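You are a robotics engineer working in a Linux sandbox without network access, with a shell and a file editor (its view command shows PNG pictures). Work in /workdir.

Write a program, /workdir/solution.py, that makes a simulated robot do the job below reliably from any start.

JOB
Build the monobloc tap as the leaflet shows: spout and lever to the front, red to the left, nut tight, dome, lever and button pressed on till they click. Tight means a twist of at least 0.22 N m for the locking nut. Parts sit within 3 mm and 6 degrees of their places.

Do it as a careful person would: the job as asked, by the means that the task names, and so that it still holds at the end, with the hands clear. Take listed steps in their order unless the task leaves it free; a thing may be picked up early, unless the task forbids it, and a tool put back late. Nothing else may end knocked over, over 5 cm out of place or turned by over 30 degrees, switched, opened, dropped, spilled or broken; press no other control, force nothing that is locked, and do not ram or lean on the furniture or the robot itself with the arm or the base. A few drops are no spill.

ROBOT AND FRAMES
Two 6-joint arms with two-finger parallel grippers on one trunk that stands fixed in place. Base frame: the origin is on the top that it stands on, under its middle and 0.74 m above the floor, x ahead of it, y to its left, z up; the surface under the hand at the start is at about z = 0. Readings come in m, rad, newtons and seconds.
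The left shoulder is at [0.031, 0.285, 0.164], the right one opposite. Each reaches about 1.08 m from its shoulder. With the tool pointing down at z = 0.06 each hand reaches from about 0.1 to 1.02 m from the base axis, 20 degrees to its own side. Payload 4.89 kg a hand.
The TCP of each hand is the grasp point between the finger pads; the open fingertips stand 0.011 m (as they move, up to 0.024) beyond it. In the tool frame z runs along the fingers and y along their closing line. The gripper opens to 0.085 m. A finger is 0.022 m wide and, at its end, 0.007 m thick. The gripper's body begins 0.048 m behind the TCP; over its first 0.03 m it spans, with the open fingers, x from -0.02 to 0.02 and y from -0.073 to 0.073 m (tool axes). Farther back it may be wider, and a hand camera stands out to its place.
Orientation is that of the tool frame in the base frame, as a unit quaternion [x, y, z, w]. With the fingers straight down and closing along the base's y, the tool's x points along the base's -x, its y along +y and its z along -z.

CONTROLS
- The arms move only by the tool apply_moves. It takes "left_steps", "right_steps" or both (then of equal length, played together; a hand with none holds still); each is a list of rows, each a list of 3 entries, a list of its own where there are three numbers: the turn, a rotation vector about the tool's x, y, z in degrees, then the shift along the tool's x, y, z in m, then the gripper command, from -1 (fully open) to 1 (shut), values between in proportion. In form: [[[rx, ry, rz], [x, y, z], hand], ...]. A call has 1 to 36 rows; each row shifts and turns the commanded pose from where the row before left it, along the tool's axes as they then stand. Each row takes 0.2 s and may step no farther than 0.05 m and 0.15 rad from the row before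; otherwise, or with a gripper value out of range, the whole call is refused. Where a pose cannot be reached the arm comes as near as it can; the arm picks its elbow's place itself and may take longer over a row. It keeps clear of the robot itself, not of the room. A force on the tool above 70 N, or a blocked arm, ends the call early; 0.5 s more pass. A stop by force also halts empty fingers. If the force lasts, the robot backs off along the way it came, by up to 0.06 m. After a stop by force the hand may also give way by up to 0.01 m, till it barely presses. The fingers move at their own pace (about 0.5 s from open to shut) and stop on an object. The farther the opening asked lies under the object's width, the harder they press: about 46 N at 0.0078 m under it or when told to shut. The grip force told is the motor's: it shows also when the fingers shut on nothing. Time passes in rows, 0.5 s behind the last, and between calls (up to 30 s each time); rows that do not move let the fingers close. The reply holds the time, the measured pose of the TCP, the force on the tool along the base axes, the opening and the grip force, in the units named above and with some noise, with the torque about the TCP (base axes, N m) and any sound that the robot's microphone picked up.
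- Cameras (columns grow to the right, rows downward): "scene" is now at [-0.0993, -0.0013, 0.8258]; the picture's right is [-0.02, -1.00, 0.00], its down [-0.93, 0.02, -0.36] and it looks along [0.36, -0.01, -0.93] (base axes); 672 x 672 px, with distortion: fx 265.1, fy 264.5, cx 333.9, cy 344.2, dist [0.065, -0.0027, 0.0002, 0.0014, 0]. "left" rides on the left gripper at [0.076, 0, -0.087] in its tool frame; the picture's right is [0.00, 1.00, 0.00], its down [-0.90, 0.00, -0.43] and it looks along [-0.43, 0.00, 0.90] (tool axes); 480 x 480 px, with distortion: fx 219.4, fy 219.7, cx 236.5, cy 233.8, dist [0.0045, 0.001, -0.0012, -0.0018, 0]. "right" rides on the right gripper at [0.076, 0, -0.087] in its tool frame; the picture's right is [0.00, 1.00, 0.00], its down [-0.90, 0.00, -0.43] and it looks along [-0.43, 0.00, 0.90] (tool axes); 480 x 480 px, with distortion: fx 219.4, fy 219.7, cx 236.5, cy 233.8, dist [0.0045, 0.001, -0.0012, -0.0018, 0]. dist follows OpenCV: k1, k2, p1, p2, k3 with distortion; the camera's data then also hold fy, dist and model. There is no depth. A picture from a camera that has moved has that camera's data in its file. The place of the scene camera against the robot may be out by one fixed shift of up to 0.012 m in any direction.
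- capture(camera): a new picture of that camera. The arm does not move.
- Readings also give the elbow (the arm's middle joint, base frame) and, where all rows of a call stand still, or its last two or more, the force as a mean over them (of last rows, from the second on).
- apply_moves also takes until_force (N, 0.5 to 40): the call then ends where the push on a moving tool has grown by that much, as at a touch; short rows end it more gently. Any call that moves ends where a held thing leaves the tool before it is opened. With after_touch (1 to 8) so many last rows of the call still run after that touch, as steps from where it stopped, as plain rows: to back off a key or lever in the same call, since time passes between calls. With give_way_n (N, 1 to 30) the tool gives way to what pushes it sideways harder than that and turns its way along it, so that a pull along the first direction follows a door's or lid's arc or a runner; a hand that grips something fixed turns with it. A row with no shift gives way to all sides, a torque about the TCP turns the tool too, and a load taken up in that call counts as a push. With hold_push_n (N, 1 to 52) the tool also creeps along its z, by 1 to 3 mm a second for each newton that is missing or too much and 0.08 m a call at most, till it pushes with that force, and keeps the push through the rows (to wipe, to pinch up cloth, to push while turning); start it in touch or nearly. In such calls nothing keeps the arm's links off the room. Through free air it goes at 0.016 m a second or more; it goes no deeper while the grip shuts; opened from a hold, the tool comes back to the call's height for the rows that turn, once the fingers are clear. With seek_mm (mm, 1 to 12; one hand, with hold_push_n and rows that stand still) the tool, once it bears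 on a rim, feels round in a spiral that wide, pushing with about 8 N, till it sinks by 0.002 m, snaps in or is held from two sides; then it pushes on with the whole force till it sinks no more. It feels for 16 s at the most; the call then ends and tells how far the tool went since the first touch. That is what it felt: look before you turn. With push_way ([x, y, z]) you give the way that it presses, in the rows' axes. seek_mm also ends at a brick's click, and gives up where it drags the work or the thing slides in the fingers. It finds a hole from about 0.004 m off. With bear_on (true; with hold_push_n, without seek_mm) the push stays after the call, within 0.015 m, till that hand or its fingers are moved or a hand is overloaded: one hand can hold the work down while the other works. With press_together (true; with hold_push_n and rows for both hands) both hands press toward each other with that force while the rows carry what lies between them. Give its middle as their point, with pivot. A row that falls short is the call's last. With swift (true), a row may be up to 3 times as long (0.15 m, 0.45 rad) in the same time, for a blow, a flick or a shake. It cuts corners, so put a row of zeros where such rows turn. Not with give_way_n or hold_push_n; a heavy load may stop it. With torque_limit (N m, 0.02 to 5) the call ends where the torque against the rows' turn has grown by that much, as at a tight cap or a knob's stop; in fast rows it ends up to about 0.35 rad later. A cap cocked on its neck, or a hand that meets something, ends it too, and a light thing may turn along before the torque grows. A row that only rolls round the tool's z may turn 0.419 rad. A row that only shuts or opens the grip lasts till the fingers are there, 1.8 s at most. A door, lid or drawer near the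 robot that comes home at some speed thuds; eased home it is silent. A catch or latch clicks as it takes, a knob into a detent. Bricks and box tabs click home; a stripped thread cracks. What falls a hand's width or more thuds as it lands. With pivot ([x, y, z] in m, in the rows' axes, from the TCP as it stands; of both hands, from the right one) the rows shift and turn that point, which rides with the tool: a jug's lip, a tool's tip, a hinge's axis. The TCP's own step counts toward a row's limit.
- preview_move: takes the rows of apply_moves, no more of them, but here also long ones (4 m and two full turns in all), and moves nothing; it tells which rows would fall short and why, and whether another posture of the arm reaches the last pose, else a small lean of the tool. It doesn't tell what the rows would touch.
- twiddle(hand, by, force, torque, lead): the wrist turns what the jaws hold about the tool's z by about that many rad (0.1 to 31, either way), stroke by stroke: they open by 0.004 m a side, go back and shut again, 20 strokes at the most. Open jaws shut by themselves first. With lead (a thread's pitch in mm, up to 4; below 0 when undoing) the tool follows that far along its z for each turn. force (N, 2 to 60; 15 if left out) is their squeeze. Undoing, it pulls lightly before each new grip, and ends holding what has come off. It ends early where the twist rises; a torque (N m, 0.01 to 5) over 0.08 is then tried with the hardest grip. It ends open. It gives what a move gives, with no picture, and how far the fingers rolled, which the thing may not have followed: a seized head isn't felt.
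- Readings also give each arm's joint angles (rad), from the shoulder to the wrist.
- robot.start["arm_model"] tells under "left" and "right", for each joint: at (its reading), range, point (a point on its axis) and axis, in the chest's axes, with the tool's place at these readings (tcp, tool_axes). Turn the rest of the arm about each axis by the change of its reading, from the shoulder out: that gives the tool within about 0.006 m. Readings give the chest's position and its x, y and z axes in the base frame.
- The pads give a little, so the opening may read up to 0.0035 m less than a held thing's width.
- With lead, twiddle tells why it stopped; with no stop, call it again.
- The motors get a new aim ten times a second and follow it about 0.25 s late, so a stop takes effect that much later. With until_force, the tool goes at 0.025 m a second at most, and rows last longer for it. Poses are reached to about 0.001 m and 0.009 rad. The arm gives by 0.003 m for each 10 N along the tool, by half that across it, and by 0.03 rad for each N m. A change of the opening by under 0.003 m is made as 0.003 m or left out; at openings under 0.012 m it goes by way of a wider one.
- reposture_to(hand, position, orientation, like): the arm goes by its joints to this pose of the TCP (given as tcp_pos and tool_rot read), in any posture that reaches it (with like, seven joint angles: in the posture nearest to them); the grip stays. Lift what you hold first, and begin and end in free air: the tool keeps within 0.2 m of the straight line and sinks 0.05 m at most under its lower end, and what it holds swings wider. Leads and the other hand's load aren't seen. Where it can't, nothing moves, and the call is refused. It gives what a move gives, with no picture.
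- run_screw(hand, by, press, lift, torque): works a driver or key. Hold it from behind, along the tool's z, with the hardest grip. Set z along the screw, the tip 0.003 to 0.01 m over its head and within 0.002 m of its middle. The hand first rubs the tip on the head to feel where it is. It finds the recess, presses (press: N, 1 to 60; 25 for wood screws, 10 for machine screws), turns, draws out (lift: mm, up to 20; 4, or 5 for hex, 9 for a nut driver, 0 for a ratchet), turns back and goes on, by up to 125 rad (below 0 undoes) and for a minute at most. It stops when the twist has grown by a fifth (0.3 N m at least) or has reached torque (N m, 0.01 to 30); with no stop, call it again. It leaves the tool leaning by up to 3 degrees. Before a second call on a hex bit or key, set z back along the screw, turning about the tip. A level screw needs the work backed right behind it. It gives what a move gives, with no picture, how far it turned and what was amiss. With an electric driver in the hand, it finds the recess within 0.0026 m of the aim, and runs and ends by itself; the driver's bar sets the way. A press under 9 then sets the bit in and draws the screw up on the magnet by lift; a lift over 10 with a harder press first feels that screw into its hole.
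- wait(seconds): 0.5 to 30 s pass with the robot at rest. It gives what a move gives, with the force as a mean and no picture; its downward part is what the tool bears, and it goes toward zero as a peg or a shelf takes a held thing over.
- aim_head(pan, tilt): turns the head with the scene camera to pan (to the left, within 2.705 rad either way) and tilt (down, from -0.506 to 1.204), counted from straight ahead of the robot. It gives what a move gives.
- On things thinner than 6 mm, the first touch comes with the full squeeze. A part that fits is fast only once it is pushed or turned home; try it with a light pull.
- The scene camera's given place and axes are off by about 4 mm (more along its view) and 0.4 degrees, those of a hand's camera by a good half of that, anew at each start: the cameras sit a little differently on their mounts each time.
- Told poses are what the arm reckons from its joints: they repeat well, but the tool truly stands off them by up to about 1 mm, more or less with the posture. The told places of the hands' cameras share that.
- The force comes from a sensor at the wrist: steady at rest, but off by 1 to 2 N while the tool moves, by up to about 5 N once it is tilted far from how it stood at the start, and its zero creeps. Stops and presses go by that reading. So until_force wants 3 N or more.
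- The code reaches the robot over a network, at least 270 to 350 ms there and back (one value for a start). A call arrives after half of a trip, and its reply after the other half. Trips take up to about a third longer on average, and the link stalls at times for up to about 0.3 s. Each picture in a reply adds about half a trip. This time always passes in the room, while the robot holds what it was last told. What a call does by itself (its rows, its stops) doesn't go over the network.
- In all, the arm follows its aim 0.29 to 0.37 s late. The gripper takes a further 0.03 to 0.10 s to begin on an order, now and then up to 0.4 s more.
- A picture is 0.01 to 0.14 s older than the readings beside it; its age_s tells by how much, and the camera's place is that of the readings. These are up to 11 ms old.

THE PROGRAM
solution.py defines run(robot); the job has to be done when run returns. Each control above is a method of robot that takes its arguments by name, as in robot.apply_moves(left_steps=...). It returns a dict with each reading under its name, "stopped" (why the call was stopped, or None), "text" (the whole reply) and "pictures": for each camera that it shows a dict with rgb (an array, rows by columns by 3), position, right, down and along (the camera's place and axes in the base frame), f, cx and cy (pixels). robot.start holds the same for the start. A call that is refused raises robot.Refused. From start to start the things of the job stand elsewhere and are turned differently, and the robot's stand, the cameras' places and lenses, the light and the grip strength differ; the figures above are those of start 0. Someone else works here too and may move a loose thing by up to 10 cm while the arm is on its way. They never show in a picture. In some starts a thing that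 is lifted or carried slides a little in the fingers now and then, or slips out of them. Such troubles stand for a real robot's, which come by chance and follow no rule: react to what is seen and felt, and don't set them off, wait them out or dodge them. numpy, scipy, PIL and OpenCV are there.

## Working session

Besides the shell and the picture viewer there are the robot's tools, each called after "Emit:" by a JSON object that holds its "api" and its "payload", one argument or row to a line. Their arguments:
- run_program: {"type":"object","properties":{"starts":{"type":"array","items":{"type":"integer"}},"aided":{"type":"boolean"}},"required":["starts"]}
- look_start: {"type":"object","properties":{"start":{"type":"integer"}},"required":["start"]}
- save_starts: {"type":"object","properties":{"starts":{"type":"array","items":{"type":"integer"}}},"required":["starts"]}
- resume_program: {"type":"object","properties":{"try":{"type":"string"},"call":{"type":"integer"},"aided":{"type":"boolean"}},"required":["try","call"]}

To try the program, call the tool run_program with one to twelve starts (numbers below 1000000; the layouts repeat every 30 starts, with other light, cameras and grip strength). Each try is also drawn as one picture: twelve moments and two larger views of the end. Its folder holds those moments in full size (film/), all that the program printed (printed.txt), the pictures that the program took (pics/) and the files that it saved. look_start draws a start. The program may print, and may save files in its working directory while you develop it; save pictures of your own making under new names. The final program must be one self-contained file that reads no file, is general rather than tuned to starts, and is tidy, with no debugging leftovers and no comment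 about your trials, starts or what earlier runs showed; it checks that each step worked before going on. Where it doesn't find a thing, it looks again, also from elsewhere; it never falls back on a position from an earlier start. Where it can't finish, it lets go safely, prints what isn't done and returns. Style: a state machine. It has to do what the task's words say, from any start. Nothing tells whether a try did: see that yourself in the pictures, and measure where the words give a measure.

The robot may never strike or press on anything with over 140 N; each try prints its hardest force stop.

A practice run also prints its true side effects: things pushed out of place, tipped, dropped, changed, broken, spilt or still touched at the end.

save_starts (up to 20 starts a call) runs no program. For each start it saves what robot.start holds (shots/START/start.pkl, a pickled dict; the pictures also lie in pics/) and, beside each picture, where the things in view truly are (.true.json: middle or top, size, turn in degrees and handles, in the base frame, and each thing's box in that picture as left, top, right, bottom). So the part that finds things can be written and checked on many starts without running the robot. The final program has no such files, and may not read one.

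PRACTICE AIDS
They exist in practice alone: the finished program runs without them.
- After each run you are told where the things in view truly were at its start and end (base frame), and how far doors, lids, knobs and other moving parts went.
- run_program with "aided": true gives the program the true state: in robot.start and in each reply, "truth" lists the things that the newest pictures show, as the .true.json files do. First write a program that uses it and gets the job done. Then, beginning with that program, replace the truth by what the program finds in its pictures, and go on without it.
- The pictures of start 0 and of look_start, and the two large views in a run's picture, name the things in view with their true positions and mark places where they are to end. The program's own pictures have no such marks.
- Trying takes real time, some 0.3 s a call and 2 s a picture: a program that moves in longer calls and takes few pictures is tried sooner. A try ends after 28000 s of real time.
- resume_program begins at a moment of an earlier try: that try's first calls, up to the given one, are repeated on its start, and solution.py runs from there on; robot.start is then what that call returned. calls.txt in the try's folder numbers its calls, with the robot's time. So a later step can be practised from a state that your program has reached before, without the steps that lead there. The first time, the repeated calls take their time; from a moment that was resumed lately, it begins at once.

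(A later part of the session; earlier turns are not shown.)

```bash
cd /workdir && cat build.py && wc -l src/*.py dev/*.py && cat src/00_head.py src/10_shapes.py src/15_models.py
```

```text
import glob,sys
parts=[open(f).read() for f in sorted(glob.glob('/workdir/src/*.py'))]
txt=''.join(parts).rstrip()+'\n'
open('/workdir/core.py','w').write(txt)
for f in sys.argv[1:]: txt+='\n\n'+open(f).read()
open('/workdir/solution.py','w').write(txt)
   86 src/00_head.py
  129 src/10_shapes.py
   41 src/15_models.py
  109 src/20_arm.py
  202 src/30_view.py
  144 src/35_search.py
  144 src/50_hand.py
   88 dev/bundle.py
   64 dev/collect.py
   27 dev/colstat.py
    9 dev/mkset.py
   26 dev/tsearch.py
 1069 total
"""Builds the monobloc tap: finds each part with the cameras, fits it on the body and checks it.

Lengths are in metres and angles in radians unless a name or a docstring says otherwise.
A pose is a 4 x 4 matrix in the robot's base frame.
"""
import itertools
from dataclasses import dataclass, field

import cv2
import numpy as np
from scipy.spatial import cKDTree
from scipy.spatial.transform import Rotation

MM = 0.001
DEG = np.pi / 180
X, Y, UP = np.eye(3)


# ---------------------------------------------------------------- geometry

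def unit(v):
    return v / (np.linalg.norm(v, axis=-1, keepdims=True) + 1e-12)


def dot(a, b):
    return np.einsum('...i,...i->...', a, b)


def wrap(angle, period=2 * np.pi):
    return (angle + period / 2) % period - period / 2


def frame(rotation=np.eye(3), origin=np.zeros(3)):
    """Poses from rotations and origins, either of which may be a stack."""
    rotation, origin = np.asarray(rotation, float), np.asarray(origin, float)
    pose = np.zeros(np.broadcast_shapes(rotation.shape[:-2], origin.shape[:-1]) + (4, 4))
    pose[..., :3, :3], pose[..., :3, 3], pose[..., 3, 3] = rotation, origin, 1
    return pose


def shift(x=0.0, y=0.0, z=0.0):
    return frame(origin=[x, y, z])


def turn(axis, angle):
    return frame(Rotation.from_rotvec(np.multiply.outer(angle, axis)).as_matrix())


def moved(pose, offset):
    """The pose shifted along the base axes."""
    return frame(pose[..., :3, :3], pose[..., :3, 3] + offset)


def carry(pose, points):
    return points @ pose[:3, :3].T + pose[:3, 3]


def inverse(pose):
    return np.linalg.inv(pose)


def rotation_between(a, b):
    """The rotation vector that takes pose a to pose b, along the axes of a."""
    return Rotation.from_matrix(np.swapaxes(a[..., :3, :3], -1, -2) @ b[..., :3, :3]).as_rotvec()


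def distance(a, b):
    return np.linalg.norm(a[..., :3, 3] - b[..., :3, 3], axis=-1)


def heading(pose):
    return np.arctan2(pose[1, 0], pose[0, 0])


def tilt(pose):
    return np.arccos(np.clip(pose[2, 2], -1, 1))


def capsule_gaps(centres, radii, ends, capsule_radii):
    """For each of N postures, the gap of each of K balls to the nearest of C capsules."""
    start, span = ends[:, None, :, 0], ends[:, None, :, 1] - ends[:, None, :, 0]
    offset = centres[:, :, None] - start
    along = np.clip(dot(offset, span) / (dot(span, span) + 1e-12), 0, 1)
    return (np.linalg.norm(offset - along[..., None] * span, axis=-1) - capsule_radii).min(axis=2) - radii


# ---------------------------------------------------------------- shapes (given in millimetres)

CHROME, WHITE, BRASS, BLUE, RED, WOOD, DARK, MAT, PLAIN = range(9)
ROUND = np.arange(48) * 2 * np.pi / 48


def loop(radius, z, corners=0, angles=ROUND):
    """A level circle, or a regular polygon around it with a flat toward +x."""
    if corners:
        radius = radius / np.cos(wrap(angles, 2 * np.pi / corners))
    return np.column_stack([radius * np.cos(angles), radius * np.sin(angles), z + 0 * angles])


def lathe(*profile):
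    """Loops along a profile that runs outward at the bottom, then upward and inward."""
    return np.array([loop(*point) for point in profile])


def box(x, y, z):
    corners = np.array([[x[0], y[0]], [x[1], y[0]], [x[1], y[1]], [x[0], y[1]]], float)
    middle = 0 * corners + corners.mean(axis=0)
    return np.array([np.column_stack([outline, np.full(4, height)])
                     for outline, height in ((middle, z[0]), (corners, z[0]), (corners, z[1]), (middle, z[1]))])


def disc(radius, centre):
    return lathe((radius, 0), (0, 0))[:, ::2] + centre


def pipe(radius, path):
    """A round pipe along a path in the x-z plane, shut at its far end."""
    path = np.array([[x, 0, z] for x, z in path], float)
    normals = np.cross(unit(np.gradient(path, axis=0)), -Y)
    cos, sin = np.cos(ROUND[::2, None]), np.sin(ROUND[::2, None])
    loops = [centre + radius * (cos * normal + sin * Y) for centre, normal in zip(path, normals)]
    return np.array(loops + [0 * loops[-1] + path[-1]])


def evenly(weights, count):
    """So many indices, each as often as its weight deserves."""
    return np.searchsorted(np.cumsum(weights), (np.arange(count) + 0.5) / count * weights.sum())


def scatter(quads, areas, count):
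    """Points spread evenly over quadrilaterals, and the one that each lies on."""
    index = evenly(areas, count)
    u, v = (np.arange(count)[:, None] * [0.754878, 0.56984] % 1).T[:, :, None]
    q = quads[index]
    return (q[:, 0] * (1 - u) + q[:, 1] * u) * (1 - v) + (q[:, 3] * (1 - u) + q[:, 2] * u) * v, index


def mirrors_mat(colours, normals, rays, up):
    """Where chrome throws the look down to the bench, so that it hardly stands out from it."""
    return (colours == CHROME) & (2 * dot(normals, rays) * (normals @ up) - rays @ up < -0.15)


class Shape:
    """A thing's surface, from lofts: each a stack of loops with the colours of the bands between them."""

    def __init__(self, *lofts, spacing=3 * MM):
        quads, colours, edges = [], [], []
        for loops, colour in lofts:
            loops = loops * MM
            after = np.roll(loops, -1, axis=1)
            index = sum(map(len, quads)) + np.arange(loops[1:, :, 0].size).reshape(len(loops) - 1, -1)
            quads.append(np.stack([loops[:-1], after[:-1], after[1:], loops[1:]], axis=2).reshape(-1, 4, 3))
            colours.append(np.broadcast_to(np.reshape(colour, (len(colour), -1)) if np.ndim(colour) else colour,
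                                           index.shape).ravel())
            closed = np.allclose(loops[0], loops[-1])
            edges += [(loops[1:-1], after[1:-1], index[:-1], index[1:]),
                      (loops[:-1], loops[1:], np.roll(index, 1, axis=1), index),
                      (loops[:1], after[:1], index[-1:] if closed else index[:1], index[:1])]
        self.quads, colours = np.concatenate(quads), np.concatenate(colours)
        spans = np.cross(self.quads[:, 2] - self.quads[:, 0], self.quads[:, 3] - self.quads[:, 1]) / 2
        self.normals, areas = unit(spans / MM ** 2), np.linalg.norm(spans, axis=1)
        self.low, self.high = self.quads.min(axis=(0, 1)), self.quads.max(axis=(0, 1))
        self.middle = (self.low + self.high) / 2
        self.radius = np.linalg.norm(self.quads - self.middle, axis=-1).max()

        start, end = (np.concatenate([edge[k].reshape(-1, 3) for edge in edges]) for k in (0, 1))
        faces = np.column_stack([np.concatenate([edge[k].ravel() for edge in edges]) for k in (2, 3)])
        pieces = np.ceil(np.linalg.norm(end - start, axis=1) / (1.3 * spacing) - 0.05).astype(int)
        edge = np.repeat(np.arange(len(pieces)), pieces)
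        share = (np.arange(len(edge)) - np.repeat(np.cumsum(pieces) - pieces, pieces) + 0.5) / pieces[edge]
        self.edge_points = start[edge] + share[:, None] * (end - start)[edge]
        self.edge_steps = (end - start)[edge] / pieces[edge, None]
        a, b = faces[edge].T
        self.edge_normals, self.edge_colours = (self.normals[a], self.normals[b]), (colours[a], colours[b])
        self.edge_sharp = (dot(*self.edge_normals) < np.cos(28 * DEG)) | (colours[a] != colours[b]) | (a == b)

        inner = scatter(self.quads, areas, int(areas.sum() / spacing ** 2))[0]
        self.skin = np.vstack([inner, self.edge_points[self.edge_sharp]])
        colour_share = np.bincount(colours, areas)[colours] / areas.sum()
        self.spots, index = scatter(self.quads, areas / np.minimum(colour_share, 0.05), 500)
        self.spot_normals, self.spot_colours = self.normals[index], colours[index]

    def hides(self, eye, points):
        """Which points this shape hides from an eye; both are given in the shape's frame."""
        facing = dot(self.normals, eye - self.quads[:, 0]) > 0
        corners, normals, rays = self.quads[facing] - eye, self.normals[facing], points - eye
        walls = np.cross(corners, np.roll(corners, -1, axis=1))
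        through = (walls @ rays.T <= 1e-12).all(axis=1)
        return (through & (normals @ rays.T < dot(normals, corners[:, 0])[:, None] - 0.25 * MM)).any(axis=0)

    def outline(self, eye, up):
        """Points, directions and weights (lengths, less where chrome mirrors the mat) of the edges that an eye sees."""
        rays = unit(eye - self.edge_points)
        facing = [dot(normals, rays) > 0 for normals in self.edge_normals]
        showing = [faces & ~mirrors_mat(colours, normals, rays, up)
                   for faces, colours, normals in zip(facing, self.edge_colours, self.edge_normals)]
        rim = (facing[0] != facing[1]) | (self.edge_sharp & facing[0])
        seen = np.flatnonzero(rim | (showing[0] != showing[1]))
        seen = seen[~self.hides(eye, self.edge_points[seen])]
        rays, steps = rays[seen], self.edge_steps[seen]
        contour = np.cross(self.edge_normals[0][seen] + self.edge_normals[1][seen], rays)
        directions = unit(np.where((rim & ~self.edge_sharp)[seen, None], contour, steps))
        lengths = np.abs(dot(steps, np.cross(rays, np.cross(directions, rays))))
        return self.edge_points[seen], directions, lengths * np.where((showing[0] | showing[1])[seen], 1, 0.3)

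    def face(self, eye, up):
        """Points and colours of the surface that an eye sees, and how squarely it sees them."""
        rays = unit(eye - self.spots)
        facing = dot(self.spot_normals, rays)
        telling = (self.spot_colours != PLAIN) & ~mirrors_mat(self.spot_colours, self.spot_normals, rays, up)
        seen = np.flatnonzero((facing > 0.2) & telling)
        seen = seen[~self.hides(eye, self.spots[seen])]
        return self.spots[seen], self.spot_colours[seen], facing[seen]


def cartridge_shape():
    foot = lathe((0, 0), (17.4, 0), (17.4, 4))
    foot[..., 0] = np.minimum(foot[..., 0], 10)
    body = lathe((17.4, 4), (17.4, 33.5), (11, 33.5), (11, 47.3), (4.5, 47.3, 4), (4.5, 66, 4), (0, 66))
    return Shape((np.vstack([foot, body]), [BLUE] * 5 + [WHITE] * 4), (disc(2.5, (0, 14.2, 33.7)), RED))


def lever_shape():
    hub = lathe((0, 12), (16, 12), (16, 0), (19.7, 0), (18.7, 25), (4.1, 25), (4.1, 30.5), (0, 30.5))
    handle = box((-90, -14), (-6.8, 6.8), (-5, 0))
    handle[..., 2] += 19.4 - 0.18 * handle[..., 0]
    return Shape((hub, CHROME), (handle, CHROME))


def spout_shape():
    bend = np.linspace(-25, 90, 9) * DEG
    path = [(-24, 24.4), (-60, 40.2), (-100, 57.7), *zip(-151.5 - 15 * np.sin(bend), 65 + 15 * np.cos(bend)), (-166.5, 51)]
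    return Shape((lathe((22, 0), (25.4, 0), (25.4, 50), (22, 50), (22, 0)), CHROME), (pipe(10, path), CHROME))


# Each part stands on its origin as it does on the finished tap: the front is -x and the left is +y.
BASE_RING = Shape((lathe((21.7, 0), (28.2, 0), (27.7, 7.4), (21.7, 10), (21.7, 0)), CHROME))
BEARING_RING = Shape((lathe((21.5, 0), (25.5, 0), (25.5, 8), (21.5, 8), (21.5, 0)), WHITE))
SPOUT = spout_shape()
CARTRIDGE = cartridge_shape()
NUT = Shape((lathe((21.5, 0), (23.3, 0), (23.3, 15), (16, 15, 6), (16, 26, 6), (11.4, 26), (11.4, 13.3), (21.5, 13.3),
                   (21.5, 0)), BRASS))
DOME = Shape((lathe((24.7, 0), (26.4, 0), (26.4, 20), (23.6, 30), (21, 35), (18.9, 35), (24.7, 20), (24.7, 0)), CHROME),
             (disc(24.7, (0, 0, 0)), DARK))
LEVER = lever_shape()
BUTTON = Shape((lathe((0, 5), (4.3, 5), (4.3, 0), (8.7, 0), (8.7, 9), (0, 9)), [np.where(ROUND < np.pi - 0.01, RED, BLUE)]),
               spacing=1.5 * MM)
BLOCK = Shape((box((-55, 55), (-75, 75), (0, 38)), [PLAIN, PLAIN, WHITE]),
              (disc(5.8, (-34, 52, 38.3)), RED), (disc(5.8, (-34, -52, 38.3)), BLUE),
              (lathe((20.9, 38), (20.9, 128.7), (18.9, 130.8), (18.8, 97), (0, 97)), BRASS))
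REST = Shape((box((-113, 113), (-36, 36), (0, 8.5)), WOOD), (box((-104, -72), (-17.5, 17.5), (8.5, 60)), WOOD),
             (lathe((18.7, 8.5), (18.7, 22), (0, 22)) + (76.5, 0, 0), WOOD), spacing=5 * MM)
CARTON = Shape((box((-65, 65), (-150, 150), (0, 70)), WOOD), spacing=10 * MM)
LEAFLET = Shape((box((0, 2), (-210, 210), (0, 300)) @ turn(Y, 28 * DEG)[:3, :3].T, WHITE), spacing=10 * MM)
```

```bash
cd /workdir && cat src/20_arm.py src/30_view.py
```

```text
# ---------------------------------------------------------------- the arms as bodies

FULL_OPENING = 0.085
PAD_HALF_WIDTH = 0.011
HAND_DOWN = frame(np.diag([-1.0, 1.0, -1.0]))
SHOULDER = np.array([0.06, 0.42, 0.164])
JOINT_RANGE = np.array([[-2.9, 2.9], [-1.6, 1.9], [0.15, 2.8], [-1.1, 4.7], [0.25, 2.89], [-2.95, 2.95]])
MAST = np.array([[[[0.028, 0, 0], [-0.228, 0, 0.83]], [[0, 0, 0], [0, 0, 0.02]]]]), np.array([0.01, 0.03])
SELF_MARGIN = 0.03


def tip_reach(opening):
    """How far the fingertips stand beyond the TCP."""
    return np.interp(opening / MM, [0, 18, 35, 50, 57, 70, 85], [24.1, 24.3, 23.3, 21.0, 19.6, 16.2, 11.0]) * MM


def hand_balls(opening):
    """Centres in the tool frame and radii of balls that cover the hand."""
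    tip, half = tip_reach(opening), opening / 2
    finger = [(x, half + 0.0035, tip - back, 0.004)
              for x in (-0.007, 0, 0.007) for back in (0.004, 0.011, 0.018, 0.026, 0.034)]
    finger += [(0, half + 0.012, tip - 0.036, 0.011), (0, half + 0.017, tip - 0.052, 0.015),
               (0, half / 2 + 0.034, -0.055, 0.016), (0, 0.052, -0.082, 0.021), (0, 0.022, -0.068, 0.02)]
    balls = finger + [(x, -y, z, r) for x, y, z, r in finger]
    balls += [(0, 0, -0.068, 0.02), (0, 0, -0.11, 0.04), (0, 0, -0.145, 0.04), (0, 0, -0.18, 0.04),
              (0.08, 0, -0.102, 0.026), (0.05, 0, -0.112, 0.02), (-0.04, 0, -0.105, 0.025)]
    balls = np.array(balls)
    return balls[:, :3], balls[:, 3]


class Posture:
    """Joint angles and link capsules of one arm for a stack of tool poses."""

    RADII = np.array([0.075, 0.06, 0.06, 0.05, 0.055, 0.038, 0.04, 0.04, 0.04])

    def __init__(self, side, poses):
        self.poses = poses = poses.reshape(-1, 4, 4)
        flip = np.array([1, side, 1])
        x, z = poses[:, :3, 0] * flip, poses[:, :3, 2] * flip
        wrist = poses[:, :3, 3] * flip - 0.242 * z
        reach = wrist - SHOULDER
        offset = 0.134 / np.hypot(reach[:, 0], reach[:, 1])
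        swing = np.arctan2(-reach[:, 1], reach[:, 0]) - np.arcsin(np.minimum(offset, 1))
        out = np.column_stack([np.cos(swing), -np.sin(swing), 0 * swing])
        across = np.cross(UP, out)

        def in_plane(angle):
            return np.sin(angle)[:, None] * out + np.cos(angle)[:, None] * UP

        pitch = np.arctan2(-dot(z, out), -z[:, 2])
        link = in_plane(pitch + np.pi / 2)
        ahead, above = dot(reach - 0.1 * link, out), (reach - 0.1 * link)[:, 2]
        fold = np.arccos(np.clip((ahead ** 2 + above ** 2 - 0.425 ** 2 - 0.392 ** 2) / (2 * 0.425 * 0.392), -1, 1))
        lift = np.arctan2(ahead, above) - np.arctan2(0.392 * np.sin(fold), 0.425 + 0.392 * np.cos(fold))
        sideways = np.cross(z, link)
        self.roll = np.arctan2(dot(x, sideways), -dot(x, link))
        self.roll_axes = -link * flip, sideways * flip
        self.joints = np.column_stack([swing, lift, fold, lift + fold - pitch, np.arccos(-dot(z, across)), self.roll])
        self.reachable = (offset < 0.9) & np.all(
            (self.joints > JOINT_RANGE[:, 0]) & (self.joints < JOINT_RANGE[:, 1]), axis=1)

        shoulder = SHOULDER + 0 * out
        elbow = shoulder + 0.425 * in_plane(lift)
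        fore = elbow + 0.392 * in_plane(lift + fold)
        self.links = np.array([
            (shoulder - 0.164 * UP, shoulder - 0.12 * UP), (shoulder - 0.1 * UP, shoulder + 0.02 * UP),
            (shoulder - 0.038 * across, shoulder - 0.158 * across), (shoulder - 0.138 * across, elbow - 0.138 * across),
            (elbow - 0.027 * across, elbow - 0.147 * across), (elbow - 0.007 * across, fore - 0.007 * across),
            (fore + 0.013 * across, fore - 0.127 * across), (wrist - 0.11 * link, wrist + 0.01 * link),
            (wrist - 0.02 * z, wrist + 0.06 * z)]).transpose(2, 0, 1, 3) * flip

    def link_balls(self, first, last):
        """Balls strung along some of the links."""
        ends = self.links[:, first:last + 1]
        share = np.linspace(0, 1, 6)[:, None]
        centres = ends[:, :, None, 0] * (1 - share) + ends[:, :, None, 1] * share
        return centres.reshape(len(ends), -1, 3), np.repeat(self.RADII[first:last + 1], len(share))

    def place(self, points):
        """Points of the tool frame, in the base frame for each posture."""
        return np.einsum('nij,kj->nki', self.poses[:, :3, :3], points) + self.poses[:, None, :3, 3]


def glide(side, start, goal, stride, arc=False):
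    """Tool poses from start to goal, one for each row, with the wrist rolling evenly inside its range."""
    rolls = Posture(side, np.array([start, goal])).roll
    foot = complex(SHOULDER[0], side * SHOULDER[1])

    def at(share):
        share = share[:, None]
        origin = start[:3, 3] * (1 - share) + goal[:3, 3] * share
        if arc:
            a, b = complex(*start[:2, 3]) - foot, complex(*goal[:2, 3]) - foot
            spot = foot + a * (b / a) ** share[:, 0]
            origin[:, 0], origin[:, 1] = spot.real, spot.imag
        z = unit(start[:3, 2] * (1 - share) + goal[:3, 2] * share)
        roll = rolls[0] * (1 - share) + rolls[1] * share
        zero, quarter = Posture(side, frame(np.stack([z, z, z], axis=-1), origin)).roll_axes
        x = zero * np.cos(roll) + quarter * np.sin(roll)
        return frame(np.stack([x, np.cross(z, x), z], axis=-1), origin)

    fine = np.linspace(0, 1, 61)
    poses = at(fine)
    rows = np.maximum(distance(poses[:-1], poses[1:]) / stride,
                      np.linalg.norm(rotation_between(poses[:-1], poses[1:]), axis=1) / 0.13)
    rows = np.concatenate([[0], np.cumsum(rows + 1e-9)])
    return at(np.interp(np.linspace(0, rows[-1], int(np.ceil(rows[-1])) + 1)[1:], rows, fine))


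# ---------------------------------------------------------------- pictures

CAMERA = frame(np.array([[0, -0.9034, -0.4287], [1, 0, 0], [0, -0.4287, 0.9034]]), [0.076, 0, -0.087])
MAT_COLOUR = np.array([88.0, 106.0, 78.0])


@dataclass(eq=False)
class Thing:
    shape: Shape
    pose: np.ndarray

    @property
    def middle(self):
        return carry(self.pose, self.shape.middle)

    def hides(self, eye, points):
        rays = unit(points - eye)
        near = np.linalg.norm(np.cross(rays, self.middle - eye), axis=1) < self.shape.radius
        if near.any():
            local = inverse(self.pose)
            near[near] = self.shape.hides(carry(local, eye), carry(local, points[near]))
        return near


def sample(image, pixels, interpolation=cv2.INTER_LINEAR):
    """The values of an image at a stack of (column, row) places; zero outside it."""
    count = pixels.size // 2
    grid = np.zeros((count // 256 + 1, 256, 2), np.float32)
    grid.reshape(-1, 2)[:count] = pixels.reshape(-1, 2)
    values = cv2.remap(image, grid, None, interpolation).reshape(grid.size // 2, -1)
    return values[:count].reshape(pixels.shape[:-1] + image.shape[2:])


class View:
    """One picture, with the pose of its camera (x right, y down, z along the view)."""

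    def __init__(self, picture, mount=np.eye(4), opening=None):
        axes = Rotation.from_matrix(np.column_stack([picture[k] for k in ('right', 'down', 'along')]))
        self.told = frame(axes.as_matrix(), picture['position'])
        self.pose = self.told @ mount
        self.focus = np.array([picture['f'], picture.get('fy', picture['f'])])
        self.centre = np.array([picture['cx'], picture['cy']])
        self.lens = np.array(picture.get('dist', np.zeros(5)), float)
        self.rgb = cv2.GaussianBlur(np.asarray(picture['rgb'], np.float32), (0, 0), 0.5)
        self.clear = np.pad(np.ones(np.subtract(self.rgb.shape[:2], 6), np.float32), 3)
        if opening is not None:
            self.blank_fingers(opening)
        red, green, blue = np.moveaxis(self.rgb, -1, 0)
        mat = (green > 1.03 * red) & (green > 1.12 * blue) & (green > 40) & (self.clear > 0)
        self.mat_colour = np.median(self.rgb[mat], axis=0) if mat.sum() > 2000 else MAT_COLOUR
        self.rgb = self.rgb * (MAT_COLOUR / self.mat_colour).astype(np.float32)
        self.slopes = [cv2.Scharr(self.rgb, -1, *axis, scale=1 / 32) for axis in ((1, 0), (0, 1))]

    @property
    def eye(self):
        return self.pose[:3, 3]

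    @property
    def tool(self):
        return self.told @ inverse(CAMERA)

    def pixels(self, points):
        """Where points of the base frame show."""
        local = (points - self.eye) @ self.pose[:3, :3]
        x, y = np.clip(np.moveaxis(local[..., :2] / np.maximum(local[..., 2:], 1e-3), -1, 0), -2.5, 2.5)
        k1, k2, p1, p2, k3 = self.lens
        r2 = x * x + y * y
        gain = 1 + r2 * (k1 + r2 * (k2 + r2 * k3))
        return np.stack([x * gain + 2 * p1 * x * y + p2 * (r2 + 2 * x * x),
                         y * gain + 2 * p2 * x * y + p1 * (r2 + 2 * y * y)], axis=-1) * self.focus + self.centre

    def blank_fingers(self, opening):
        """Marks the part of a hand camera's picture that the gripper covers."""
        tip, half = tip_reach(opening) / MM, opening / MM / 2
        for side in (-1, 1):
            for corners in (box((-11, 11), (half, half + 8), (tip - 38, tip)),
                            box((-14, 14), (half + 3, half + 24), (tip - 60, tip - 36)),
                            box((-19, 19), (half / 2 + 8, half + 32), (-80, tip - 52)),
                            box((-20, 20), (0, 90), (-80, -50))):
                self.blank(carry(self.tool, corners.reshape(-1, 3) * [MM, side * MM, MM]))
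        self.clear = cv2.erode(self.clear, np.ones((5, 5), np.uint8))

    def blank(self, points):
        """Leaves out what lies behind the hull of some points."""
        ahead = points[(points - self.eye) @ self.pose[:3, 2] > 0.01]
        if len(ahead) > 2:
            cv2.fillConvexPoly(self.clear, cv2.convexHull(self.pixels(ahead).round().astype(np.int32)), 0)

    def across(self, points, directions):
        """Pixels of edge points, and the picture's directions square to the edges."""
        pixels = self.pixels(points)
        along = unit((self.pixels(points + directions * 0.1 * MM) - pixels) / MM)
        return pixels, along[..., ::-1] * [1, -1]

    def edginess(self, pixels, normals, interpolation=cv2.INTER_LINEAR):
        """The contrast of the picture's edges that run square to the given normals."""
        dx, dy = (sample(slope, pixels, interpolation) for slope in self.slopes)
        nx, ny = normals[..., :1].astype(np.float32), normals[..., 1:].astype(np.float32)
        square, along = dx * nx + dy * ny, dx * ny - dy * nx
        return np.maximum(np.sqrt(dot(square, square)) - np.sqrt(dot(along, along)), 0)

    def outline(self, thing, others=()):
        """The edges of a thing that this picture shows: points and directions in the thing's frame, and lengths."""
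        points, directions, lengths = thing.shape.outline(carry(inverse(thing.pose), self.eye), thing.pose[2, :3])
        seen = self.shows(carry(thing.pose, points), others)
        return points[seen], directions[seen], lengths[seen]

    def shows(self, points, others=()):
        """Which points are in the picture and hidden by none of some things."""
        seen = sample(self.clear, self.pixels(points)) > 0.99
        for other in others:
            seen[seen] = ~other.hides(self.eye, points[seen])
        return seen


def firmness(contrast):
    """Contrast on a scale from 0 (grain) to 1 (a plain edge)."""
    return contrast ** 2 / (contrast ** 2 + 7.0 ** 2)


class EdgeMatch:
    """The edges of a picture that lie near a thing's outline."""

    def __init__(self, view, thing, others, reach):
        self.view = view
        self.points, directions, self.lengths = view.outline(thing, others)
        if not len(self.points):
            return
        self.pixels, self.normals = view.across(carry(thing.pose, self.points), directions @ thing.pose[:3, :3].T)
        steps = np.arange(-reach - 0.5, reach + 0.6, 0.5)
        places = self.pixels[:, None] + steps[:, None] * self.normals[:, None]
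        contrast = view.edginess(places, self.normals[:, None], cv2.INTER_CUBIC) * sample(view.clear, places)
        before, peak, after = contrast[:, :-2], contrast[:, 1:-1], contrast[:, 2:]
        self.strengths = np.where((peak > before) & (peak >= after), firmness(peak), 0)
        self.offsets = steps[1:-1] + np.clip(0.25 * (after - before) / np.maximum(2 * peak - before - after, 1e-6), -1, 1)

    def travel(self, pose):
        """How far the outline moves across itself, in pixels, if the thing takes another pose."""
        return dot(self.view.pixels(carry(pose, self.points)) - self.pixels, self.normals)

    def pull(self, travel, spread):
        """For each point, how much it is drawn to the edges near it, and how far."""
        misses = self.offsets - travel[:, None]
        weights = self.strengths * np.exp(-0.5 * (misses / spread) ** 2)
        total = weights.sum(axis=1)
        return total / (total + 0.25), dot(weights, misses) / (total + 1e-9)

    def agreement(self):
        return (self.strengths * np.exp(-0.5 * (self.offsets / 0.9) ** 2)).max(axis=1)


def twist(values):
    """A small motion from a shift and a rotation vector."""
    return frame(Rotation.from_rotvec(values[3:]).as_matrix(), values[:3])


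def fit(thing, views, leeway, others=(), reach=4.0, axes=np.eye(3), mount_leeway=None):
    """Draws a thing's outline onto the edges of some pictures and returns it there.

    leeway tells how far off its pose may be, as shifts along and turns about the given axes. With mount_leeway
    the camera's seat on the hand is fitted too, and the views are corrected by it.
    """
    scales = np.concatenate([leeway, np.zeros(6) if mount_leeway is None else mount_leeway])
    free = np.flatnonzero(scales)
    pivot, cameras = frame(axes, thing.middle), [view.pose for view in views]

    def placed(values):
        full = np.zeros(12)
        full[free] = values * scales[free]
        for view, camera in zip(views, cameras):
            view.pose = camera @ twist(full[6:])
        return pivot @ twist(full[:6]) @ inverse(pivot) @ thing.pose

    values = np.zeros(len(free))
    for spreads in (reach * np.array([0.6, 0.5, 0.4, 0.3]), (1.2, 1.0, 0.9, 0.8), (0.8, 0.7, 0.6, 0.6)):
        current = Thing(thing.shape, placed(values))
        matches = [EdgeMatch(view, current, others, max(2.5 * spreads[0], 2.0)) for view in views]
        matches = [match for match in matches if len(match.points)]
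        if not matches:
            break
        slopes = []
        for nudge in 0.01 * np.eye(len(free)):
            pose = placed(values + nudge)
            slopes.append([match.travel(pose) / 0.01 for match in matches])
        slopes, change = [np.column_stack(columns) for columns in zip(*slopes)], 0 * values
        for spread in np.repeat(spreads, 2):
            normal, drive = np.eye(len(free)), -(values + change)
            for match, slope in zip(matches, slopes):
                weights, misses = match.pull(slope @ change, spread)
                weights = weights * match.lengths / (6 * MM) / spread ** 2
                normal, drive = normal + slope.T * weights @ slope, drive + slope.T @ (weights * misses)
            change = change + np.linalg.solve(normal, drive)
        values = values + change
    return Thing(thing.shape, placed(values))


def edge_score(thing, views, others=()):
    """The share of a thing's outline that lies on edges of the pictures."""
    matches = [match for match in (EdgeMatch(view, thing, others, 2.0) for view in views) if len(match.points)]
    return sum(match.agreement() @ match.lengths for match in matches) / (sum(m.lengths.sum() for m in matches) + 0.01)
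```

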